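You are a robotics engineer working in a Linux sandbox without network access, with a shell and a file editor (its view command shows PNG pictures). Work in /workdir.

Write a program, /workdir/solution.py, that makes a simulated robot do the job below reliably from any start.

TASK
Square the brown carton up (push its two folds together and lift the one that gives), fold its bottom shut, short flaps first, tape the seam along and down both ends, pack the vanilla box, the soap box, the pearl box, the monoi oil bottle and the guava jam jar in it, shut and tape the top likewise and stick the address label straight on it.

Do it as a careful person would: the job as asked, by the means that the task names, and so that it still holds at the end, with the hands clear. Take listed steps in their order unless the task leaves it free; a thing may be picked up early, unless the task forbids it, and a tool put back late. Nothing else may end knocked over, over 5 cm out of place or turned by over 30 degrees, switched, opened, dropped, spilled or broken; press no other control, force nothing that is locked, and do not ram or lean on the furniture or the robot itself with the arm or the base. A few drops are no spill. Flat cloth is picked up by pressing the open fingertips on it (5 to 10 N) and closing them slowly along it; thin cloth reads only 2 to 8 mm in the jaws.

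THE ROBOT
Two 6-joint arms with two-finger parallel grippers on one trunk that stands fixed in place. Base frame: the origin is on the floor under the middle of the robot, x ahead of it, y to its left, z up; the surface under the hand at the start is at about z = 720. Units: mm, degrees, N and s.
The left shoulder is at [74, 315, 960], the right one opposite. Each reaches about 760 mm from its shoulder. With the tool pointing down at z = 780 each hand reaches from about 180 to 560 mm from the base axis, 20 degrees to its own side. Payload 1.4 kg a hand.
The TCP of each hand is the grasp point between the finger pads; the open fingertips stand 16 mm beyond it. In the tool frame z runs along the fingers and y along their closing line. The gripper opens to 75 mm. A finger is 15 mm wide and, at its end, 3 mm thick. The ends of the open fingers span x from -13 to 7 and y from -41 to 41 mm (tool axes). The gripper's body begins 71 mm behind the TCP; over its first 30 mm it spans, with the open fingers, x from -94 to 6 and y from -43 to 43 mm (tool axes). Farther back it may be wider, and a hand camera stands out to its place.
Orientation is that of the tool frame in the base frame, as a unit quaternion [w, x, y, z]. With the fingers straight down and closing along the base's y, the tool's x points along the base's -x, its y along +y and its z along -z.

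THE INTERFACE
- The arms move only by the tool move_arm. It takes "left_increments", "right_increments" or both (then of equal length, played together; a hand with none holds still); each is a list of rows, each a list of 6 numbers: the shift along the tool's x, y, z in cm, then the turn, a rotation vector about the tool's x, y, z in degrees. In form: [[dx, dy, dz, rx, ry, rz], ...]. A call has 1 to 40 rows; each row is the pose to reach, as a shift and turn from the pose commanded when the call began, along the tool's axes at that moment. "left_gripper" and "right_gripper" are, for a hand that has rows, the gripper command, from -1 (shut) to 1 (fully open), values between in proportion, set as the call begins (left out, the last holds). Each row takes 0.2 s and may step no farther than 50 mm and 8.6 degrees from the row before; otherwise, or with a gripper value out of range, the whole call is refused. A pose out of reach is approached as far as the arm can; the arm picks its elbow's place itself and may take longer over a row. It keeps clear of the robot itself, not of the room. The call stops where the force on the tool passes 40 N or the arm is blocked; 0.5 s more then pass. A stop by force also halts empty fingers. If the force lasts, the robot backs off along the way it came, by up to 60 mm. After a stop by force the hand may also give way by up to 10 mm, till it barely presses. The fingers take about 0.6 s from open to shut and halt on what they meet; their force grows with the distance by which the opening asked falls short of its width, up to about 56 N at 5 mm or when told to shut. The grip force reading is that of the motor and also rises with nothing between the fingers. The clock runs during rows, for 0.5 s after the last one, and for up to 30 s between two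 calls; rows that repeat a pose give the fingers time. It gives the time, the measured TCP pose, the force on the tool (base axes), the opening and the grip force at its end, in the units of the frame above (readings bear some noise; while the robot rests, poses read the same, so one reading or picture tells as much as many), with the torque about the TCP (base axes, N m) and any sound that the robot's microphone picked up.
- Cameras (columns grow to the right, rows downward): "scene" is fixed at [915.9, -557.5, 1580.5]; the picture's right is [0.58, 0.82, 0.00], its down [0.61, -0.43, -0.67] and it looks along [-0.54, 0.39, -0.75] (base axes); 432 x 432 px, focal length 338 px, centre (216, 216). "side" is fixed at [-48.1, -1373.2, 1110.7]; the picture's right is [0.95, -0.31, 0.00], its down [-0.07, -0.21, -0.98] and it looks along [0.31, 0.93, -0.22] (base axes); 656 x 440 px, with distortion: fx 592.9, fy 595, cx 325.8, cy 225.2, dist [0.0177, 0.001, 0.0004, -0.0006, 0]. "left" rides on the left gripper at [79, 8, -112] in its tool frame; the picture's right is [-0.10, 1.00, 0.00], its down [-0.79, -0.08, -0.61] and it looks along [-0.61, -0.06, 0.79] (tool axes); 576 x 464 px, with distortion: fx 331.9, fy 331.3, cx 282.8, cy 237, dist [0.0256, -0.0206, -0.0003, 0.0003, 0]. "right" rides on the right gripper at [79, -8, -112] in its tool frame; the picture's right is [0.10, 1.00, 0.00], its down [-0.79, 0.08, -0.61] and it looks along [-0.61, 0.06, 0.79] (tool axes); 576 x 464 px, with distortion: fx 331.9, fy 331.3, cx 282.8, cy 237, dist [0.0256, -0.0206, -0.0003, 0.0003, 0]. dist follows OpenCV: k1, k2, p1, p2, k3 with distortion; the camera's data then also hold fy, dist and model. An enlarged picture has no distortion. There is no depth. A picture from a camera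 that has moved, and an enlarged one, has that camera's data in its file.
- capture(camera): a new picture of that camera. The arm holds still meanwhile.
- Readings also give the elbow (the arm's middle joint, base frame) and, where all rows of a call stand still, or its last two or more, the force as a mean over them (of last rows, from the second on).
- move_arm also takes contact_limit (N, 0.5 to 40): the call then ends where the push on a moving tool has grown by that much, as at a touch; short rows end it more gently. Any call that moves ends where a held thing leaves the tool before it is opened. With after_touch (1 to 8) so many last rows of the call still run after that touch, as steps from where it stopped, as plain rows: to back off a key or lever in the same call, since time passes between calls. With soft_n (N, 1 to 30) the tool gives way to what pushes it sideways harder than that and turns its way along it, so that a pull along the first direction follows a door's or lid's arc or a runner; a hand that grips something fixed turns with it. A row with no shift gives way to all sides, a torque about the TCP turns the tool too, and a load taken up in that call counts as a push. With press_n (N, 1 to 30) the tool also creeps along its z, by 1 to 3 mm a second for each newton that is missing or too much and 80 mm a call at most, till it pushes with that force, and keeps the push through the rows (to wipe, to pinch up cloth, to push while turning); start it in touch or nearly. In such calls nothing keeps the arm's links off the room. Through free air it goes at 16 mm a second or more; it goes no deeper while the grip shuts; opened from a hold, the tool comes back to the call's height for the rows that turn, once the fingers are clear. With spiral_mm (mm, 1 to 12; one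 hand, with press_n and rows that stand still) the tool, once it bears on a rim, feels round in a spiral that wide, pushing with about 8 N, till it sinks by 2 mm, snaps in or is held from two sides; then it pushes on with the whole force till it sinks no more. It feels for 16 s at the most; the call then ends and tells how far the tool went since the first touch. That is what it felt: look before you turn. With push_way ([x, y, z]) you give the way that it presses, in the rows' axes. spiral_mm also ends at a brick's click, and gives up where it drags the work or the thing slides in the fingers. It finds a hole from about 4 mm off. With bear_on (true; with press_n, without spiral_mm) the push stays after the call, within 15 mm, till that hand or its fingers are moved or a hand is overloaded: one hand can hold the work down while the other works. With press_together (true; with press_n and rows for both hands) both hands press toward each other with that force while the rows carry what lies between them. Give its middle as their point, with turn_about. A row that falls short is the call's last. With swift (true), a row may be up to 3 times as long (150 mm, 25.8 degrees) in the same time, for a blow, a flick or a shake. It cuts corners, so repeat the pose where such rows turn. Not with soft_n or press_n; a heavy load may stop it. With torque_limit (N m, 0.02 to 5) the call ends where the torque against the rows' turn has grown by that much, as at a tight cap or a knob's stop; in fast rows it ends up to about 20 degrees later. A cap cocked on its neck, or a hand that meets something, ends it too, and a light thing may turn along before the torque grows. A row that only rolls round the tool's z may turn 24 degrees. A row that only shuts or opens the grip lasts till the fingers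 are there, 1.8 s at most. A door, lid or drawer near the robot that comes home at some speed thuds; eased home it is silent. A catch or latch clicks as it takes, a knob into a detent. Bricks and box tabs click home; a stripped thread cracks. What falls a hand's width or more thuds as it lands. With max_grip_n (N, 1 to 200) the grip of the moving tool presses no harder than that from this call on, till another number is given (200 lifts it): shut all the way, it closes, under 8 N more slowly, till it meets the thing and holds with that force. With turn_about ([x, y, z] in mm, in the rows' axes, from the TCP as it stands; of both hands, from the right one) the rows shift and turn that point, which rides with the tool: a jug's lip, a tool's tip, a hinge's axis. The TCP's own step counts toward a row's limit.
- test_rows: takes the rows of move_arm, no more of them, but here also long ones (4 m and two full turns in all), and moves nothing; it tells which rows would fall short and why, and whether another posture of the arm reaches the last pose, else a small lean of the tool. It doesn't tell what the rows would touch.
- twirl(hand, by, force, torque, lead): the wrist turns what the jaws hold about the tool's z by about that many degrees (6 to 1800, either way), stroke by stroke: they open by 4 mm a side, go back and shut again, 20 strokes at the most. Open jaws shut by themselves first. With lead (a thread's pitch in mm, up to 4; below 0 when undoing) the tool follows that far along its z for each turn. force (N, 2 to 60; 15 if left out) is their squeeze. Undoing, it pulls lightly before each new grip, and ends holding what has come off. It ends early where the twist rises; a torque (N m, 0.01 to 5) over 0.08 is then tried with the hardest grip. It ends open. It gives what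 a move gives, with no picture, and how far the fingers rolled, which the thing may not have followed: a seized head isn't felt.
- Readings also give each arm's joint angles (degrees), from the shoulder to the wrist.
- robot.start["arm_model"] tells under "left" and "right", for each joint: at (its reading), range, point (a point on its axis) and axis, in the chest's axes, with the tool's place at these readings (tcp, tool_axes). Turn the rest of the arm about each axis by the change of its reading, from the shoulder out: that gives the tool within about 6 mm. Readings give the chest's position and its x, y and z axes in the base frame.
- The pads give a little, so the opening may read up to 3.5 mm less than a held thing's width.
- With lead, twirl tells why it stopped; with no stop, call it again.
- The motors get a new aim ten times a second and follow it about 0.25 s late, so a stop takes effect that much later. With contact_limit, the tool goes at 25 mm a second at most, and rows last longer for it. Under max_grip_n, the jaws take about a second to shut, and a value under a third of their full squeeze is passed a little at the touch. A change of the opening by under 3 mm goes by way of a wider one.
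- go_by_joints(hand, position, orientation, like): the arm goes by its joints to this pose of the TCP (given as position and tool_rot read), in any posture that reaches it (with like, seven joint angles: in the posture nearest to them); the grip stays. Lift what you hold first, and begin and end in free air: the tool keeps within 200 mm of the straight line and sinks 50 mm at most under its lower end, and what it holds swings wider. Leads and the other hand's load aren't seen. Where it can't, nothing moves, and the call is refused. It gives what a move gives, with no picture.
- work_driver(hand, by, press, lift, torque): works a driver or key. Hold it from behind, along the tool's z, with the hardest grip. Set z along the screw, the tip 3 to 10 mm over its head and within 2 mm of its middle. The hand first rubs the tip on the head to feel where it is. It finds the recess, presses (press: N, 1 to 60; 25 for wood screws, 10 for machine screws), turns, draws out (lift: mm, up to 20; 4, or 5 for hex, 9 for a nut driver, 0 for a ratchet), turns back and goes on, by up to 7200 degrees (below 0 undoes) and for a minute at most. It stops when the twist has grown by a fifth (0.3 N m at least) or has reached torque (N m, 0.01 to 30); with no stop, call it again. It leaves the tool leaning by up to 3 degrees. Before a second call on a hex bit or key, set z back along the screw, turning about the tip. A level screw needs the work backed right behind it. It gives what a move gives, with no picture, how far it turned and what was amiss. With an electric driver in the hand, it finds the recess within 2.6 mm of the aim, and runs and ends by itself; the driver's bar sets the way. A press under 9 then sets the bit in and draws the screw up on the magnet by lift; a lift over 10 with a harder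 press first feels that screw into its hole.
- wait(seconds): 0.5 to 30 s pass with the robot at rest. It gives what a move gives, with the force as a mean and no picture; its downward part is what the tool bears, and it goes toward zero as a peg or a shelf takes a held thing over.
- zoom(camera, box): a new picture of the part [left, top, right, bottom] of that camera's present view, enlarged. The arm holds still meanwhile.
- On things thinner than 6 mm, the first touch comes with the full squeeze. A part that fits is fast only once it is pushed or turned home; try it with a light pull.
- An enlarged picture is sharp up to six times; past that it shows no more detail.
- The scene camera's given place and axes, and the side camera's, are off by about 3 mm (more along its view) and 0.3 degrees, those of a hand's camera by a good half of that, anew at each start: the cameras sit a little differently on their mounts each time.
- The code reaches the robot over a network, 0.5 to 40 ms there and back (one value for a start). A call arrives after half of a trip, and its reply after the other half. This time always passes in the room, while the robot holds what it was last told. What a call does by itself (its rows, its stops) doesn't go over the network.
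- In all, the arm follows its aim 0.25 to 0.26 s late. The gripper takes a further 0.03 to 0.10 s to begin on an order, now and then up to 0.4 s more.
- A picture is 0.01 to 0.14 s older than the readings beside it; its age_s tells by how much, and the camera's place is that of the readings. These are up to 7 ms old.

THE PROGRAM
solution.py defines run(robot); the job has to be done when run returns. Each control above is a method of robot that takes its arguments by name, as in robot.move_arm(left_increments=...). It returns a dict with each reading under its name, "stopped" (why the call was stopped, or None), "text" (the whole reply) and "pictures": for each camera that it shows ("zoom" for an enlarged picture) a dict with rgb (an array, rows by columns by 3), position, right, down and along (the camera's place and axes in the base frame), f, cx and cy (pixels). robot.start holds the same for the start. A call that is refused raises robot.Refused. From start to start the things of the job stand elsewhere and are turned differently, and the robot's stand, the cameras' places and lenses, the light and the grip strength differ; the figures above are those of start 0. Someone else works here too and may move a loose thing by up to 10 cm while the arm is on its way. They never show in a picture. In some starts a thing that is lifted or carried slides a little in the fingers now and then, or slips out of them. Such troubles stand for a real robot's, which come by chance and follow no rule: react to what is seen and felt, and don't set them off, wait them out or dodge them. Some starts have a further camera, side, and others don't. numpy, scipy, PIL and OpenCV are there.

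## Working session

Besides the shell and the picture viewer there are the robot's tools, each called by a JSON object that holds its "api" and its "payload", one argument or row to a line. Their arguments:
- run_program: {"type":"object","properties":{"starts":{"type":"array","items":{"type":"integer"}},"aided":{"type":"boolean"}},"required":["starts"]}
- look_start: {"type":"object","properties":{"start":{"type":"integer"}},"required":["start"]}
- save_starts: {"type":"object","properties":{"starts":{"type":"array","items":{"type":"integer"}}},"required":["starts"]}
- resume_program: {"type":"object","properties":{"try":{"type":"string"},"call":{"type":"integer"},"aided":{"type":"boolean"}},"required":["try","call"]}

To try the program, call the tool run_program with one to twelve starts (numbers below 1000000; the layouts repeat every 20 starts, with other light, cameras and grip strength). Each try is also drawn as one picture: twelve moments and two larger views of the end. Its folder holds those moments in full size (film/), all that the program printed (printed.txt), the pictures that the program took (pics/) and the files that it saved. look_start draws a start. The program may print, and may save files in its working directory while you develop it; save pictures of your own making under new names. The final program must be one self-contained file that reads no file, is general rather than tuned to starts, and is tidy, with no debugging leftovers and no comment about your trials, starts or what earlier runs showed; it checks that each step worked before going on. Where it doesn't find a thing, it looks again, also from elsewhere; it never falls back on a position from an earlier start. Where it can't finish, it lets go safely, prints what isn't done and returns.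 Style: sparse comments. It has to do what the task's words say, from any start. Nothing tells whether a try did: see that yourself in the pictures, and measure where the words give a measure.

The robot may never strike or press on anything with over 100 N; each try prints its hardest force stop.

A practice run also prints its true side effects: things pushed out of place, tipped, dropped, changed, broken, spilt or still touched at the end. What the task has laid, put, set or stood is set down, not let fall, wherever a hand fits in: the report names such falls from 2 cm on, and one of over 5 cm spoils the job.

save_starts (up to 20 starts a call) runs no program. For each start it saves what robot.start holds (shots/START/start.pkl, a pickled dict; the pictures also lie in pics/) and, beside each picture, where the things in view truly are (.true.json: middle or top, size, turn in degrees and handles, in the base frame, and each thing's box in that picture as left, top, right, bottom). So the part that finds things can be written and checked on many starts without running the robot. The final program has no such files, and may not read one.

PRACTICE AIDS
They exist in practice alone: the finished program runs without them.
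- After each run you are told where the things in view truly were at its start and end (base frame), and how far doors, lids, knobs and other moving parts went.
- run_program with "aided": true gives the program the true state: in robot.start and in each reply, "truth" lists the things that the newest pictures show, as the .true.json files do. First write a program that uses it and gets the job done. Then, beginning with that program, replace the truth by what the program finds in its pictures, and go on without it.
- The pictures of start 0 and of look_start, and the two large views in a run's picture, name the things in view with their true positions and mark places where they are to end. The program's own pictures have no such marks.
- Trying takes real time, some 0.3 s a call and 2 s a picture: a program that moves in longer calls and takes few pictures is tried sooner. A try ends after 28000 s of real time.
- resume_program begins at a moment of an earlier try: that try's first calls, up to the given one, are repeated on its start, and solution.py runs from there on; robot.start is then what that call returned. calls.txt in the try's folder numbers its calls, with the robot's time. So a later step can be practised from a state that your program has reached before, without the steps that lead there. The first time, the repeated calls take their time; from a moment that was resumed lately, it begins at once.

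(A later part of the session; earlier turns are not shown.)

```bash
cd /workdir && cat src/fold.py
```

```text
# Squaring, turning and folding the carton

FORK = 24.0
CORNER = vec(7, 0, 16)
SQUARING = {"left": 0, "right": FORK}


def stop_pose(carton, along, pitch, out=0.0, up=0.0):
    """The shut fingertips on the table, against the left fold."""
    return tip(carton.floor(along, 125 + out, up), rz(carton.yaw) @ rx(-30) @ down(0, pitch), CORNER)


def fork_pose(carton, along, pitch, angle, out=0.0, up=0.0, lean=None):
    """The parted fingers astride the right fold, when the walls stand at this angle."""
    lean = lean or np.interp(angle, (15, 70, 90, 135), (10, 35, 40, 25))
    t, l = np.radians([max(angle, 1), lean])
    inner = min(FORK / np.cos(l), FORK * (np.sin(l) / np.tan(t) + np.cos(l)) - CARD * np.sin(t))
    point = carton.floor(along, inner - out - LENGTH / 2 - WIDTH * np.cos(t), 7 + WIDTH * np.sin(t) + up)
    return tip(point, rz(carton.yaw) @ rx(lean) @ down(0, pitch), CORNER + FORK / 2 * Y)


def slid(carton, a=0.0, b=0.0):
    return carton.moved(carton.place + rz(carton.yaw) @ vec(a, b, 0))


class Turn:
    """A way to take the carton between the fingertips of both hands, turn it end over end and set it down elsewhere.

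    A grip is the opening, how far the hand slants toward the wall, and its lean and its roll at the start and at the end.
    """

    def __init__(self, stance, yaw, half, heights, ahead, force, pairs):
        self.stance, self.yaw, self.half, self.heights, self.ahead, self.force, self.pairs = stance, yaw, half, heights, ahead, force, pairs
        self.drop = 7 * (stance == "legs")

    def hand(self, side, place, grip, height, part, gap=0.0):
        width, slant, leans, rolls = grip
        s, (middle, R) = SIGN[side], standing(place, TABLE + height)
        point = middle + R @ vec(self.ahead * part, s * (self.half + gap), 0)
        axes = R @ ry(-np.interp(part, (0, 1), leans)) @ rx(-s * slant) @ down() @ rz(-s * np.interp(part, (0, 1), rolls))
        return touching(point, axes, s * R[:, 1]) if width else tip(point, axes)

    def path(self, side, start, end, grip):
        low, high, last = self.heights
        return ([self.hand(side, start, grip, low + up, 0, gap) for up, gap in ((30, 35), (0, 15), (0, 0))]
                + [self.hand(side, start + (end - start) * u, grip, min(high, low + 50 + 150 * u), u) for u in np.linspace(0, 1, 7)]
                + [self.hand(side, end, grip, min(last + up, max(high, last + up * (gap > 0))), 1, gap) for up, gap in ((24, 0), (self.drop, 0), (self.drop, 20), (30, 50))])

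    def result(self, place):
        return Carton(place + self.yaw * Z, self.stance, 90.0)


# The open hand turns with the wall and keeps the tube from shearing; the shut one is its pivot
SPANNING = [(60, slant, (lean, lean - 90), (roll, roll)) for roll in (-90, 90) for slant in (58, 68) for lean in (55, 45, 65, 75)]
PIVOTING = [(0, slant, (lean, lean), (-20, -20)) for slant in (45, 35) for lean in (20, 35, 5)]
ROLLING = [(0, 55, (55 + lean, lean), (roll - 55, roll + 95)) for lean in (0, 10, 20, -10) for roll in (0, -12, -24)]
PUSHING = [(0, 50, (lean, lean), (0, 0)) for lean in (20, 30, 40, 10)]
FLIP = Turn("legs", 90, 123, (112, 199, 141), 25, 10, [(SPANNING, PIVOTING), (PIVOTING, SPANNING)])
OVER = Turn("upright", 0, 88, (126, 197, 70), 0, 10, [(ROLLING, ROLLING)])
SLIDE = Turn("upright", 0, 88, (62, 62, 62), 0, 12, [(PUSHING, PUSHING)])


def flap_of(carton, side, short):
    return max((1, 3) if short else (0, 2), key=lambda k: SIGN[side] * carton.outward(k)[1])


def flap_pose(carton, side, short, option, angle, reach=None, gap=0.0):
    """The shut fingertips on the outer face of the flap on this hand's side; a reach below 0 is on its wall."""
    s, k, (lean, turn, along) = SIGN[side], flap_of(carton, side, short), option
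    ahead = heading(carton.outward(k)) - 90 * s
    if short:
        R = leaning(ahead, lean) @ down(ahead - s * (90 - turn), np.interp(angle, (0, 100, 150), (46, 46, 12)))
    else:
        R = rz(ahead) @ rx(-s * (28 + turn)) @ down(0, 25 + lean)
    reach = (66 if short else np.interp(angle, (45, 90), (74, 62))) if reach is None else reach
    point, normal = carton.on_flap(k, angle, reach, -s * along)
    return touching(point + (CARD / 2 + gap) * normal, R, normal)


def pinch_pose(carton, k, way, pitch, along, up=0.0):
    return carton.on_flap(k, carton.flaps[0, k], 68, along)[0] + up * Z, down(carton.yaw + way, pitch)


class Folder(Bench):
    def squaring_room(self, carton, along, left_pitch, right_pitch, shift):
        there = slid(carton, b=-shift)
        stops = [stop_pose(c, along, left_pitch, *at) for c, at in ((carton, (5, 60)), (carton, (5, 0)), (carton, ()), (there, (0, 14)))]
        forks = [fork_pose(c, along, right_pitch, *at) for c, at in ((carton, (carton.walls, 8, 60)), (carton, (carton.walls, 8)), (carton, (88,)), (there, (88,)))]
        yield self.room({"left": stops, "right": forks}, SQUARING)
        yield self.room({"right": [fork_pose(there, along, right_pitch, angle) for angle in (110, 135)]}, FORK, alone=True)
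        yield self.distance(block_balls(there.moved(walls=135).bulk(), 40), ("carton", "poster")) + 25

    def plan_squaring(self, carton):
        return self.choose(lambda *option: self.squaring_room(carton, *option), (0, -25, 25, -45), (0, 15, 30), (0, 15, 30),
                           (110,) if carton.walls < 5 else (0, 55, 110), cost=lambda a, l, r, shift: 0.04 * (abs(a) + l + r) + 0.01 * shift)

    def slide_flat(self, a, b):
        """Slides the flat carton along the table under the fingertips of both hands."""
        def poses(carton, up):
            return {side: tip(carton.floor(-10, across, 11 + up), down(carton.yaw - 15 * SIGN[side], 25), CORNER)
                    for side, across in (("left", 50), ("right", -210))}

        self.approach(lambda: (poses(self.carton, 80), None))
        self.move(**poses(self.carton, 0), speed=60)
        for arm in self.arm.values():
            arm.push = -8 * Z, TIP
        self.move(**poses(self.carton, 0), hold=1)
        self.note_carton(slid(self.carton, a, b))
        for arm in self.arm.values():
            arm.push = rz(self.carton.yaw) @ unit(vec(a, b, 0)) * 4 - 8 * Z, TIP
        self.move(**poses(self.carton, 0), speed=40, hold=1)
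        self.relax()
        self.move(**poses(self.carton, 80))
        self.see_carton()

    def make_room(self):
        """Slides the flat carton to where the hands can get at both of its folds."""
        def score(a, b):
            carton = slid(self.carton, a, b)
            yield self.free(carton) + 8
            yield self.plan_squaring(carton)[1]

        for _ in range(2):
            if self.carton.walls < 5 and self.plan_squaring(self.carton)[1] < 6:
                by, _ = self.choose(score, (0, -30, -60, 25), (0, -25, 25, -50, 50), cost=lambda a, b: 0.04 * np.hypot(a, b))
                if any(by):
                    self.slide_flat(*by)

    def raise_walls(self, squeeze):
        """Pushes the folds together, lifts the right one and holds the walls well past square till the creases have set."""
        def plan():
            self.make_room()
            along, left_pitch, right_pitch, _ = option = self.plan_squaring(self.carton)[0]
            return {"left": stop_pose(self.carton, along, left_pitch, 8, 90),
                    "right": fork_pose(self.carton, along, right_pitch, self.carton.walls, 8, 90)}, option

        def stop(*at):
            return stop_pose(carton, along, left_pitch, *at)

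        def fork(*at, **lean):
            return fork_pose(carton, along, right_pitch, *at, **lean)

        def lift(angle, inward, onward, *stop_at):
            force = rz(carton.yaw) @ rx(-angle) @ vec(0, inward, onward)
            self.right.push = force, TIP
            if not stop_at:
                return self.go("right", fork(angle), speed=60, hold=1)
            self.left.push = force * vec(-1, -1, 0) - Z * (stop_at[1] < 2), TIP
            self.move(stop(*stop_at), fork(angle), speed=60, hold=1)

        def closing():
            """By how much the hands are nearer to each other than they were told."""
            return (self.right.miss - self.left.miss) @ across

        def give_up():
            self.relax()
            self.move(*(shifted(arm.pose, 60 * Z + 15 * SIGN[side] * across) for side, arm in self.arm.items()))
            self.home()

        along, left_pitch, right_pitch, shift = self.approach(plan, SQUARING, loose=(12, 4, 4))
        carton, start, across = self.carton, self.carton.walls, rz(self.carton.yaw) @ Y
        self.move(stop(6, 20), fork(start, 8, 20))
        self.settle("left", "right")
        self.move(stop(3, -1), fork(start, 8, -6), speed=40)
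        self.move(stop(-1, 0), fork(start, -3, -6), speed=40)
        if start < 12:
            for force, up in ((5, -6), (10, -4), (10, 10), (squeeze - 4, 12), (squeeze, 12)):
                self.left.push, self.right.push = (-force * across - Z, TIP), (force * across, TIP)
                self.move(stop(0, 1), fork(start, 0, up), speed=40, hold=1)
                if closing() > 35:
                    return give_up()
        for angle, force in ((12, squeeze - 2), (25, 11), (45, 8), (65, 7), (88, 5)):
            if angle > min(start, 87):
                lift(angle, force, 2, 0, 1)
                if closing() > 55:
                    return give_up()
        if shift:
            lift(92, 2, 2, 0, 15)
            carton = slid(carton, b=-shift)
            inward = 0
            for _ in range(4):
                lift(92, 2, 2, -inward, 15)
                inward -= closing()
                if closing() > -8:
                    break
            p, R = self.left.pose
            carton = slid(carton, b=(p + R @ CORNER - carton.centre) @ across - 126)
        self.right.push = -6 * Z, TIP
        self.relax("left")
        self.move([stop(30, 40), stop(90, 190)], fork(94))
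        self.note_carton(carton.moved(walls=92.0))
        self.home("left")
        for angle, force in ((100, 6), (118, 4), (135, 3)):
            lift(angle, force, 2)
        self.wait(30)
        self.relax()
        self.go("right", [fork(angle, 0, 12, lean=30) for angle in (125, 110, 100, 90)] + [fork(90, 15, 40, lean=30)], speed=80)
        self.home("right")

    def square(self):
        for squeeze in (18, 21, 21, 24, 24):
            before = self.carton
            self.raise_walls(squeeze)
            self.see_carton(loose=(20, 4, 4), others=[before.moved(walls=angle) for angle in (2.0, 26.0)])
            if abs(self.carton.walls - 92) < 9:
                return
        raise Trouble("the carton does not stay square")

    def plan_turn(self, turn, place):
        """The grip of each hand for taking the carton there, and the room that leaves."""
        def best(side, grips):
            return self.choose(lambda grip: self.room({side: turn.path(side, self.carton.place, place, grip)}, grip[0], alone=True), grips, enough=25)

        plans = max(([best(side, grips) for side, grips in zip(SIGN, pair)] for pair in turn.pairs), key=lambda plans: min(room for _, room in plans))
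        return {side: plan[0][0] for side, plan in zip(SIGN, plans)}, min(room for _, room in plans)

    def turn_carton(self, turn, suits, *ranges):
        """Turns the carton with both hands and sets it down where it suits what comes next."""
        def score(*place):
            yield self.free(turn.result(vec(*place)))
            yield self.plan_turn(turn, vec(*place))[1] - 5
            yield from suits(turn.result(vec(*place)))

        def plan():
            place = vec(*self.choose(score, *ranges)[0])
            grips = self.plan_turn(turn, place)[0]
            widths.update({side: grip[0] for side, grip in grips.items()})
            return {side: turn.path(side, self.carton.place, place, grip)[0] for side, grip in grips.items()}, (place, grips)

        def follow(k, squeeze=0, **options):
            """The hands sag unequally under the load, which each step makes up for."""
            across = rz(np.interp(k, (3, 9), (start[2], place[2]))) @ Y
            for side, arm in self.arm.items():
                arm.push = (-SIGN[side] * squeeze * across + 0.7 * Z * (2 < k < 11), TIP) if squeeze else None
            self.move(**{side: shifted(path[k], trim[side] * (squeeze > 0)) for side, path in paths.items()}, **options)
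            for side, arm in self.arm.items() if k > 2 else ():
                miss = arm.miss + trim[side]
                trim[side] = np.clip(trim[side] - 0.6 * (miss - across * (miss @ across)), -20, 20)

        widths, trim = {}, {side: 0 * X for side in SIGN}
        place, grips = self.approach(plan, widths)
        start = self.carton.place
        paths = {side: turn.path(side, start, place, grip) for side, grip in grips.items()}
        lead = max(self.arm[side].lead(pose, (turn.force * Y, TIP)) for side, path in paths.items() for pose in path[2:12])
        force = turn.force * min(1, 72 / lead)
        follow(1)
        self.settle("left", "right")
        follow(2, speed=30)
        follow(2, force, hold=2)
        follow(3, force, speed=50)
        for k in range(4, 11):
            follow(k, force, speed=70, turn=30)
        follow(11, force, speed=30, hold=1)
        follow(12, speed=60)
        follow(13)
        self.note_carton(turn.result(place))

    def stand_up(self):
        """Stands the carton on its top flaps, bottom up."""
        for _ in range(3):
            before = self.carton
            self.turn_carton(FLIP, self.short_room, self.edge_range(390, 100), (0, 30, -30, 60, -60), (0, 10, -10))
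            self.see_carton(loose=(8, 8, 4), others=[before])
            if self.carton.stance == "legs":
                return
        raise Trouble("the carton does not stand on its end")

    def edge_range(self, best, inset):
        """Distances from the robot at which the carton may stand, the better ones first."""
        return sorted(np.arange(max(self.edge + inset, 310), max(self.edge + 240, 470), 20), key=lambda x: abs(x - best))

    def flap_room(self, carton, side, short, option):
        k, panels = flap_of(carton, side, short), carton.blocks()
        path = [flap_pose(carton, side, short, option, angle) for angle in ((50, 90, 120, 145) if short else (50, 90))]
        path += [flap_pose(carton, side, short, option, 0, reach, 25) for reach in (-8, 70)]
        return self.room({side: path}, alone=True, also=[panels[4 + (k + 1) % 4], panels[4 + (k + 3) % 4]] if short else ())

    def plan_flaps(self, carton, short):
        """For each hand how it is best held to fold its flap, and the room that leaves."""
        ranges = ((0, 10, 20), (0, 20), (0, -20, 20)) if short else ((0, 12, -12), (0, 10), (0, -30))
        plans = {side: self.choose(lambda *option: self.flap_room(carton, side, short, option), *ranges,
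                                   cost=lambda lean, turn, along: 0.1 * (abs(lean) + turn + abs(along))) for side in SIGN}
        return {side: plan[0] for side, plan in plans.items()}, min(plan[1] for plan in plans.values())

    def short_room(self, carton):
        yield 40 - 2 * abs(wrap(carton.yaw - 90, 180))
        yield self.plan_flaps(carton.moved(flaps=carton.flaps * [[0], [1]]), True)[1]

    def come_to_flaps(self, short, reaches):
        """Brings the hands to their flaps, so far from the creases; gives the way each is held."""
        def poses(options, gap, up=0):
            angles = {side: self.carton.flaps[0, flap_of(self.carton, side, short)] for side in SIGN}
            return {side: shifted(flap_pose(self.carton, side, short, options[side], angles[side], reach, gap), up * Z)
                    for side, reach in reaches.items()}

        def plan():
            options = self.plan_flaps(self.carton, short)[0]
            return poses(options, 45, 25), options

        options = self.approach(plan)
        self.move(**poses(options, 14), speed=80)
        self.settle("left", "right")
        self.move(**poses(options, 0), speed=40)
        return options

    def fold_short(self):
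        """Folds both short flaps, then bends each well into the carton while the other is held, so that they stay down."""
        def press(**plans):
            for side, (angles, reach, force) in plans.items():
                self.arm[side].push = -force * self.carton.on_flap(flap_of(self.carton, side, True), angles[-1], 0)[1], TIP
            self.move(**{side: [flap_pose(self.carton, side, True, options[side], angle, reach) for angle in angles]
                         for side, (angles, reach, _) in plans.items()}, speed=80, hold=1)

        def rest(side):
            return self.carton.flaps[0, flap_of(self.carton, side, True)]

        for attempt in range(4):
            options = self.come_to_flaps(True, {"left": 66, "right": 66})
            for angle in (15, 40, 65, 90):
                if angle > min(map(rest, SIGN)):
                    press(**{side: ([max(angle - k, rest(side)) for k in (10, 0)], 64, 4.5 * (angle > rest(side) + 10)) for side in SIGN})
            for side in SIGN:
                if rest(side) < 87:
                    press(**{side: ([100], 66, 3), OTHER[side]: ([104], 48, 5)})
                    press(**{side: ([115, 130, 145, 153 + 3 * attempt], 66, 3)})
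                    self.wait(12)
                    press(**{side: ([130, 110], 60, 1)})
            self.relax()
            self.move(**{side: [flap_pose(self.carton, side, True, options[side], angle, 55, gap) for angle, gap in ((95, 8), (70, 25), (40, 55))]
                         for side in SIGN}, speed=80)
            self.carton.flaps[0, 1::2] = 92
            self.see_carton("left", "right", loose=(4, 20, 4))
            if rest("left") > 86.5 - 2 * attempt and rest("right") > 81 - 2 * attempt:
                return
        raise Trouble("the short flaps do not stay down")

    def drag_path(self, place, side, k, way, pitch, along):
        return [pinch_pose(self.carton.moved(self.carton.place + (place - self.carton.place) * u), k, way, pitch, along, up)
                for u, up in ((0, 0), (0, 45), (0.25, 20), (0.5, 20), (0.75, 20), (1, 45), (1, 0))]

    def plan_drag(self, place):
        """The best way to take the carton there by a long flap."""
        ways = [way for way in (0, 180) if abs(wrap((self.carton.yaw + place[2]) / 2 + way)) < 110]
        return self.choose(lambda side, *option: self.room({side: self.drag_path(place, side, *option)}, 40, alone=True),
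                           SIGN, (0, 2), ways, (30, 15, 45), (0, -50, 50), cost=lambda side, k, way, pitch, along: 0.05 * abs(pitch - 30) + 0.06 * abs(along))

    def drag(self, place, lift):
        def plan():
            side, *option = self.plan_drag(place)[0]
            self.home(OTHER[side])
            return {side: pinch_pose(self.carton, *option, 75)}, (side, option)

        side, option = self.approach(plan, 50)
        path = self.drag_path(place, side, *option)
        self.go(side, path[1])
        self.settle(side)
        self.go(side, path[0], speed=60)
        if self.grip(side, 0, 25) > 1:
            self.go(side, [shifted(path[0], lift * Z)] + [shifted(pose, (lift - 20) * Z) for pose in path[2:5]] + [shifted(path[6], lift * Z)], speed=70, turn=25)
            self.go(side, shifted(path[6], -Z), speed=35, hold=1)
            self.note_carton(self.carton.moved(place))
        self.grip(side, 50)
        self.go(side, shifted(self.arm[side].aim, 55 * Z))
        self.see_carton(side)

    def step_toward(self, goal):
        """The goal, or a place on the way to it, to which the carton can be taken in one go."""
        def place(part, dx, dy):
            return self.carton.place + (goal - self.carton.place) * part + vec(dx, dy, 0)

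        def score(*option):
            for u in (1, 0.75, 0.5, 0.25):
                yield self.free(self.carton.moved(self.carton.place + (place(*option) - self.carton.place) * u)) + 6
            yield self.plan_drag(place(*option))[1]

        parts = (1, 0.5) if abs(goal[2] - self.carton.yaw) < 100 else (0.5,)
        return place(*self.choose(score, parts, (0, -30, 30), (0, -50, 50), enough=8, cost=lambda part, dx, dy: 6 * (1 - part) + 0.2 * np.hypot(dx, dy) * part ** 2)[0])

    def bring(self, suits, *ranges, lift=15, enough=12):
        """Moves the open carton till it stands where it suits what comes next."""
        def score(*place):
            yield self.free(self.carton.moved(place)) + enough - 12
            yield from suits(self.carton.moved(place))

        goal, room = self.choose(score, *ranges, enough=enough)
        for attempt in range(6):
            if all(part > min(room, enough) * (0.75 - 0.1 * attempt) - 1 for part in suits(self.carton)) or offset(self.carton.place, vec(*goal)) < 8:
                return
            self.drag(self.step_toward(vec(*goal)), lift)
        raise Trouble("the carton cannot be brought to its place")
```

```bash
cd /workdir && cat src/pack.py src/dev.py src/exp.py src/job.py src/cal_dev.py
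```

```text
# Packing and labelling

FLOOR = TABLE + 6
# For each thing: its place in the carton and how far it leans as it goes in, then the height, width and force of the grip
SLOTS = {
    "vanilla box": ((48, -45, -11), 21, 36, 20),
    "soap box": ((78, 40, 12), 21, 46, 20),
    "pearl box": ((78, -30, -9), 23, 52, 20),
    "monoi oil bottle": ((-2, -45, -8), 60, 36, 30),
    "guava jam jar": ((15, -2, 0), 57, 38, 30),
}


def good_grasp(name, place, pitch, along, skew=0):
    return vec(*place[:2], TABLE + SLOTS[name][1]) + along * rz(place[2]) @ X, down(place[2] + skew, pitch)


def opening(name, skew=0):
    return 75 if skew else min(SLOTS[name][2] + 24, 75)


def slot_path(carton, name, pitch, along, turn, tilt):
    """From above the flaps down to the thing's place; it enters near the middle and tilted, for the sake of reach."""
    (a, b, lean), height, width, _ = SLOTS[name]
    a, b = a + along, b - height * np.sin(np.radians(lean))
    height += FLOOR - TABLE + width / 2 * np.sin(np.radians(abs(lean)))

    def pose(a, b, up, tilt):
        return carton.floor(a, b, height + up), rz(carton.yaw) @ rx(lean * (up < 100)) @ down(turn, pitch + tilt)

    return [pose(a + 1.2 * tilt, 0, 215, tilt), pose(a + tilt, 0.2 * b, 145, 0.7 * tilt), pose(a + 0.5 * tilt, 0.8 * b, 78, 0.3 * tilt),
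            pose(a, b, 20, 0), pose(a, b, 0, 0)]


def gapes(view, carton):
    """Whether the carton is open at the top, where a shut one is evenly bright."""
    points = np.array([carton.top(a, b, FLAP) for a in range(-105, 106, 15) for b in (-70, -55, -40, 40, 55, 70)])
    light = view.at(cv2.GaussianBlur(np.float32(view.rgb), (0, 0), 2), points).sum(1)[view.at(view.clear, points) > 0]
    return len(light) < 20 or np.percentile(light, 15) < 0.62 * np.percentile(light, 85)


def label_grasp(place, turn, roll, inward=12, up=1.0):
    return tip(vec(*place[:2], TABLE + 75 + up) + rz(place[2]) @ X * (inward - 57), down(place[2] + turn, 60) @ rz(roll))


# The label hangs from the fingers: its far end touches first, then it is bowed down. Along, height and pitch.
LAYING = ((-25, 110, 62), (-25, 80, 62), (-25, 66, 62), (-32, 55, 62), (-42, 42, 62), (-50, 26, 60), (-54, 16, 56))
LEAVING = ((-62, 15, 56), (-70, 16, 56), (-80, 18, 56), (-105, 22, 56))
LABEL_B = 40


def label_pose(carton, turn, roll, a, height, pitch):
    return carton.top(a, LABEL_B, height), down(carton.yaw + turn, pitch) @ rz(roll)


def dab_pose(carton, way, lean, turn, height, a=28, b=LABEL_B):
    return touching(carton.top(a, b, height), leaning(carton.yaw + way, lean) @ down(carton.yaw + turn), Z)


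class Packer(Taper):
    def plan_pick(self, side, name, *grip):
        """The heading from which the thing is best gripped so, and the room that leaves."""
        def score(yaw):
            pose = good_grasp(name, vec(*place[:2], yaw), *grip)
            return self.room({side: [pose, hover(pose), shifted(pose, 70 * Z)]}, opening(name, *grip[2:]), ("table", name), True)

        place, period = self.places[name], KINDS[name].period
        return self.choose(score, place[2] + np.arange(0, 360, period) if period else heading(place - base(side)) + vec(0, 25, -25, 50, -50, 75, -75))

    def plan_slot(self, carton, side, name, pitch, along):
        panels = carton.blocks()[:8]

        def score(turn, tilt):
            return self.room({side: slot_path(carton, name, pitch, along, turn, tilt)}, SLOTS[name][2] + 8, alone=True, also=panels) + 8

        return self.choose(score, (0,), (0, 12, 24), cost=lambda turn, tilt: 0.1 * tilt)

    def grips(self, name):
        """The pitches and the shifts along the thing with which it may be gripped."""
        if name == "vanilla box":
            return (30, 38, 46), (0, 12)
        return ((40, 34, 46), (-6, -14)) if KINDS[name].period else ((4, 10, -2), (0,))

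    def slot_room(self, carton, side, *names):
        for name in names:
            yield self.choose(lambda *grip: self.plan_slot(carton, side, name, *grip)[1], *self.grips(name))[1]

    def plan_pack(self, side, name):
        def score(*grip):
            yield self.plan_pick(side, name, *grip)[1]
            yield self.plan_slot(self.carton, side, name, *grip)[1]

        return self.choose(score, *self.grips(name))

    def take_good(self, side, name, grip):
        self.places[name][2] = self.plan_pick(side, name, *grip)[0][0]
        return self.pick(side, name, lambda place: good_grasp(name, place, *grip), opening(name, *grip[2:]), *SLOTS[name][2:])

    def restage(self, side, name):
        """Moves a thing to where it can be gripped as its place in the carton needs; closing jaws turn what lies askew."""
        def score(x, y, turn):
            self.places[name] = place = vec(x, y, heading(vec(x, y, 0) - base(side)) + turn)
            pose = good_grasp(name, place, *grip[:2])
            yield self.distance(placed(KINDS[name].filling, *standing(place)), (name,)) - 10
            yield self.room({side: [pose, shifted(pose, 100 * Z)]}, 70, ("table", name), True)
            yield self.plan_pack(side, name)[1]

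        start, long = self.places[name], KINDS[name].size[0] > 100
        grip = self.choose(lambda *grip: self.plan_pick(side, name, *grip)[1], (10, 20, 30, 40, 47), (0, -25, 25, -45)[:4 * long or 1], (0, -15, 15, -30, 30)[:5 * long or 1],
                           cost=lambda pitch, along, skew: 0.1 * (pitch + abs(along) + 2 * abs(skew)))[0]
        next(score(*self.choose(score, self.edge + vec(45, 80, 120, 160, 200, 250), SIGN[side] * vec(330, 280, 380, 430, 230, 480, 530, 180), (0, 30, -30))[0]))
        place, self.places[name] = self.places[name], start
        if self.take_good(side, name, grip):
            self.put(side, name, place, opening(name))
            return True

    def stow(self, side, name, grip):
        def plan():
            option = self.plan_slot(self.carton, side, name, *grip)[0]
            return {side: slot_path(self.carton, name, *grip, *option)[0]}, option

        option = self.approach(plan, None)
        path = slot_path(self.carton, name, *grip, *option)
        self.go(side, path[0])
        self.settle(side)
        self.go(side, path[1:4], speed=80)
        self.lower(side, path[4], SLOTS[name][2] + 8)
        self.go(side, path[3::-1], speed=100)

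    def pack(self, side, name):
        staged = 0
        for _ in range(10):
            grip, room = self.plan_pack(side, name)
            try:
                if room < 3 - 4 * staged:
                    staged += bool(self.restage(side, name))
                elif self.take_good(side, name, grip):
                    return self.stow(side, name, grip)
            except Slipped:
                self.find_dropped(side, name)
        raise Trouble("the %s is not packed" % name)

    def turn_over(self):
        for _ in range(3):
            self.turn_carton(OVER, lambda carton: self.slot_room(carton, "right", "vanilla box"),
                             self.edge_range(400, 110), (-40, 0, -80, 40), (0, 10, -10))
            self.carton.flaps[1] = 90
            self.see_carton(loose=(1.5, 8, 1))
            if gapes(self.zoom(self.carton.centre, 290), self.carton):
                return
            self.note_carton(self.carton.moved(stance="legs", flaps=self.carton.flaps[::-1]))
        raise Trouble("the carton does not turn over")

    def pack_all(self):
        """The right hand puts the vanilla box at the far end; the carton is then turned about for the left hand."""
        names = list(SLOTS)
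        for side, some, yaw in (("right", names[:1], 0), ("left", names[1:], -180)):
            s = SIGN[side]
            self.note_carton(self.carton.facing(yaw))
            self.bring(lambda carton: self.slot_room(carton, side, *some[::-1]),
                       self.edge_range(400, 100), s * vec(100, 60, 140, 20, -20, 180), -s * vec(30, 20, 40, 10, 50), lift=0)
            for name in some:
                self.pack(side, name)
        self.look("left", self.carton.floor(0, 0, 20), 380, 0, -20)

    def to_short(self):
        self.bring(self.short_room, self.edge_range(400, 95), (0, 30, -30, 60, -60), (-90, -80, -100), lift=0)

    def plan_dab(self, carton, turn, roll):
        lefts = [label_pose(carton, turn, roll, *at) for at in (LAYING[-1], LEAVING[-1])]
        ranges = (90, 120, 60), (36,), (60, 30, 90)
        return self.choose(lambda *option: self.room({"left": lefts, "right": [dab_pose(carton, *option, h) for h in (0, 0)]}, {"left": 10, "right": 0}) - 10,
                           *ranges, enough=10)

    def plan_label(self, carton):
        def score(turn, roll):
            grasp = label_grasp(self.places["label"], turn, roll)
            yield self.room({"left": [grasp, hover(grasp), shifted(grasp, 120 * Z)]}, 22, ("label", "table", "carton"), True, [carton.bulk()])
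            yield self.room({"left": [label_pose(carton, turn, roll, *at) for at in LAYING[::3] + LEAVING[-1:]]}, 10, alone=True)
            yield self.plan_dab(carton, turn, roll)[1]

        return self.choose(score, (0, -12, 12), (90, -90), enough=10, cost=lambda turn, roll: 0.3 * abs(turn) + (roll < 0))

    def to_label(self):
        self.note_carton(self.carton.facing(0))
        if self.plan_label(self.carton)[1] < 5:
            self.turn_carton(SLIDE, lambda carton: [self.plan_label(carton.moved(flaps=self.carton.flaps))[1] + 3],
                             self.edge_range(430, 110), (40, 0, 80, -40, 120), (-15, -5, -25, 5))
            self.carton.flaps[:] = 90
            self.see_carton(loose=(1, 1, 1))

    def label(self):
        for _ in range(4):
            turn, roll = self.plan_label(self.carton)[0]
            self.arrive({"left": hover(label_grasp(self.places["label"], turn, roll))}, 22)
            if self.see_thing("left", "label"):
                break
        place = self.places["label"]
        self.go("left", label_grasp(place, turn, roll, -15, 4), speed=80)
        self.settle("left")
        self.go("left", label_grasp(place, turn, roll), speed=40)
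        self.settle("left")
        self.grip("left", 0, 30)
        self.go("left", [label_grasp(place, turn, roll, *at) for at in ((9, 16), (2, 41), (-18, 120))], speed=35)
        self.left.held = beads((0, 0, 10), down(0, 60).T @ rz(0) @ vec(80, 0, -67) @ rz(roll), 30)
        self.approach(lambda: ({"left": label_pose(self.carton, turn, roll, *LAYING[0])}, None), None, loose=(1, 1, 1))
        carton = self.carton
        self.go("left", label_pose(carton, turn, roll, *LAYING[1]))
        self.settle("left")
        self.go("left", [label_pose(carton, turn, roll, *at) for at in LAYING[2:]], speed=30, hold=1)
        self.left.held = NOTHING
        dab = self.plan_dab(carton, turn, roll)[0]
        self.travel("right", dab_pose(carton, *dab, 45, b=-20), 0)
        self.go("right", [dab_pose(carton, *dab, 35), dab_pose(carton, *dab, 12)], speed=80)
        self.settle("right")
        self.right.push = -8 * Z, TIP
        self.go("right", dab_pose(carton, *dab, 0), speed=30, hold=2)
        self.grip("left", 10)
        self.go("left", [label_pose(carton, turn, roll, *at) for at in LEAVING], speed=20)
        self.go("left", shifted(self.left.aim, rz(carton.yaw) @ vec(-10, 60, 50)))
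        self.home("left")
        self.relax()
        self.go("right", dab_pose(carton, *dab, 15))
        for a in (48, 0, -25, -48):
            self.go("right", dab_pose(carton, *dab, 12, a))
            self.right.push = -6 * Z, TIP
            self.go("right", dab_pose(carton, *dab, 0, a), speed=30, hold=2)
            self.relax()
            self.go("right", dab_pose(carton, *dab, 15, a))
        self.go("right", dab_pose(carton, *dab, 70))
        self.home()
        self.zoom(carton.top(0, 0, 0), 160)


import time, pickle, sys, zlib, traceback
np.set_printoptions(precision=1, suppress=True, linewidth=220)
LOG = open('log.txt', 'w')
def log(*a): print(*a, file=LOG, flush=True)
STD = ('position','tool_rot','wrist_force','moment','gripper_width','finger_force','joint angles','elbow','chest','clock','allow a turn','mean force','stops so far')
TRUTH = {}
NOW = {'clock': 0, 'n': 0, 'truth': [], 'shot': 0, 'ang': {}}
VIEWS = []
def I(v): return ','.join('%d' % round(x) for x in np.ravel(v))
class Counted:
    def __init__(self, robot): self.r = robot; self.see(robot.start)
    def see(self, r):
        NOW['clock'] = r.get('clock', NOW['clock'])
        if 'truth' in r: NOW['truth'] = r['truth']
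        for t in r.get('truth', []): TRUTH[t['name']] = dict(t, n=NOW['n'])
    def __getattr__(self, k):
        a = getattr(self.r, k)
        if k in ('start', 'Refused'): return a
        def f(*x, **kw):
            NOW['n'] += 1
            r = a(*x, **kw); self.see(r)
            e = [l for l in r['text'].split('\n') if l and not any(k in l.split(':')[0] for k in STD)]
            if e and k not in ('zoom', 'capture'): log('  !', r['clock'], [x[:160] for x in e])
            return r
        return f
import types
sys.modules['sol'] = _M = types.ModuleType('sol')
for _c in [c for c in list(globals().values()) if isinstance(c, type) and c.__module__ == Arm.__module__]: _c.__module__ = 'sol'; setattr(_M, _c.__name__, _c)
def keep(name, obj):
    open(name + '.pkz', 'wb').write(zlib.compress(pickle.dumps(obj), 1))
def plain(v): return dict(v.__dict__, maps={})
def changes():
    out = []
    for t in sorted(NOW['truth'], key=lambda t: t['name']):
        w = t['name'].split()
        if w[0] == 'brown' and len(w) > 2: n, v, tol = ''.join(x[0] for x in w[2:]), vec(t.get('now', 0)), 1.5
        elif 'centre' in t: n, v, tol = w[0][:4], vec(*t['centre'], t.get('yaw', 0), t.get('tilt', 0)), 2.5
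        else: continue
        if n not in ('lw', 'bw') and (n not in NOW['ang'] or abs(NOW['ang'][n] - v).max() > tol): NOW['ang'][n] = v; out.append(n + '=' + I(v))
    return ' '.join(out)
def hook(cls, name, after):
    old = getattr(cls, name)
    def new(self, *a, **k):
        r = old(self, *a, **k); after(self, r, a, k); return r
    setattr(cls, name, new)
def caller():
    return '/'.join('/'.join(f.name for f in traceback.extract_stack()[:-1] if f.name not in ('new', 'go', 'caller', '<lambda>', 'run', 'play', '<listcomp>', '<module>', 'moved_', 'chose_', 'saw_', 'shot_') and f.name[0] != '_' and 'run' not in f.name and f.name != 'main').split('/')[-2:])
def moved_(g, r, a, k):
    k = dict(k, **dict(zip(SIGN, a)))
    lead = lambda m: np.linalg.norm(m.told[0] - forward(m.side, m.q)[0])
    log('m%d t%d' % (NOW['n'], NOW['clock']), caller(), *['%s e%s F%s' % (s[0], I(m.miss), I(m.force)) + ' w%d' % m.width * (len(m.held) > 0) + ' L%d' % lead(m) * int(lead(m) > 80) for s, m in g.arm.items() if k.get(s) is not None], changes())
def shot_(g, r, a, k):
    NOW['shot'] += 1; r.id = NOW['shot']; r.arms = {s: (m.pose, m.hold, m.width, m.aim) for s, m in g.arm.items()}
    keep('v%03d' % r.id, (plain(r), dict(TRUTH), g.carton and g.carton.__dict__, dict(g.places), NOW['n'], caller()))
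def chose_(g, r, a, k):
    if not any(f.name in ('lookout', 'plan_roller', 'make_room', 'choose', 'plan_turn', 'short_room', 'slot_room', 'tape_room') for f in traceback.extract_stack()): log('  choose', caller(), [I(x) if not isinstance(x, (str, tuple)) else x for x in r[0]], '%.0f' % r[1])
SHARES = []
def saw_(g, r, a, k):
    c = g.carton; s = '/'.join('%d' % (100 * x) for x in SHARES); SHARES.clear(); log('  SAW v%d' % NOW['shot'], s, c.stance, c.place, 'w%.0f' % c.walls, I(c.flaps[0]), I(c.flaps[1]), 'off %.0f' % r, changes())
hook(Mover, 'grip', lambda g, r, a, k: a[1] == 0 and log('  grip %s %.1f' % (a[0], r)))
hook(Mover, 'move', moved_); hook(Looker, 'zoom', shot_); hook(Looker, 'shoot', shot_); hook(Mover, 'choose', chose_); hook(Bench, 'see_carton', saw_)
def _spy(name, fmt):
    old = globals()[name]
    def new(*a, **k):
        r = old(*a, **k); log('  ' + name, fmt(r, a)); return r
    globals()[name] = new
_fit = fit_carton
def fit_carton(*a, **k):
    r = _fit(*a, **k); SHARES.append(r[1]); return r
_spy('find', lambda r, a: '%s %s %.2f v%s' % (a[1], r[0], r[1], [getattr(v, 'id', 0) for v in a[0]]))
def play(cls, robot, steps, resume=None):
    """steps: names of methods (or (name, args)); resume: (run, index) goes on after that many steps."""
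    first = 0
    if resume:
        state, NOW_, T = pickle.loads(zlib.decompress(open('/workdir/runs/%s/ck%02d.pkz' % resume, 'rb').read()))
        NOW.update(NOW_); TRUTH.update(T); first = resume[1]
        g = cls.__new__(cls); g.__dict__.update(state); g.robot = Counted(robot); g.take(robot.start)
        for o, d in ((g, dict(gun_rest=g.places['tape gun'], gun_fell=False)), (g.left, dict(gripped=0, unsure=False)), (g.right, dict(gripped=0, unsure=False))):
            for a, b in d.items(): o.__dict__.setdefault(a, b)
    else: g = cls(Counted(robot))
    try:
        for k, step in list(enumerate(steps))[first:]:
            name, *args = step if isinstance(step, tuple) else (step,)
            t = time.process_time(); log('== %d %s' % (k, name))
            name(g) if callable(name) else getattr(g, name)(*args)
            keep('ck%02d' % (k + 1), ({a: b for a, b in g.__dict__.items() if a != 'robot'}, NOW, TRUTH))
            log('== ck%02d call %d t%d cpu %.0f %s' % (k + 1, NOW['n'], NOW['clock'], time.process_time() - t, time.strftime('%H:%M:%S')))
    except Exception:
        log(traceback.format_exc()[-900:]); print(traceback.format_exc()[-200:])
    return g
def run(robot):
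    log(time.strftime('%H:%M:%S'))
    g=play(Packer,robot,STEPS)


STEPS = ["survey", "square", "stand_up", "fold_short", "to_taping", "seal", "turn_over", "pack_all", "to_short", "fold_short", "to_taping", "seal", "to_label", "label"]
CAL={0: {'left': [-0.85, 0.45, 0.71, 1.84, -0.08, 1.18, 7.4, -2.71, 1.58, 0.52, -2.17, 0.83, -0.16, 0.0, 0.04], 'right': [0.25, -0.04, -0.25, 1.35, 0.88, 1.75, 3.78, -0.74, -2.81, -1.67, 1.26, 0.77, 0.23, -0.01, -0.01]}, 1: {'left': [-0.2, 0.12, 0.22, -0.71, 0.6, -1.04, -2.35, -1.44, 0.48, -0.24, 0.17, -1.12, -0.02, 0.0, -0.0], 'right': [-0.58, -0.15, 0.07, -2.87, -1.35, -1.08, -12.51, 0.12, 1.02, -0.51, 1.11, 2.65, 0.14, 0.05, -0.03]}, 5: {'left': [-0.6, 0.2, -0.16, 2.95, 0.51, 1.44, 8.82, -4.67, -2.12, -0.32, -0.68, 0.68, -0.12, -0.14, 0.01], 'right': [-0.05, -0.32, 0.49, 0.06, -0.7, -1.48, 3.77, -2.23, -1.13, 0.58, 0.62, 1.28, 0.14, -0.2, -0.03]}}
```

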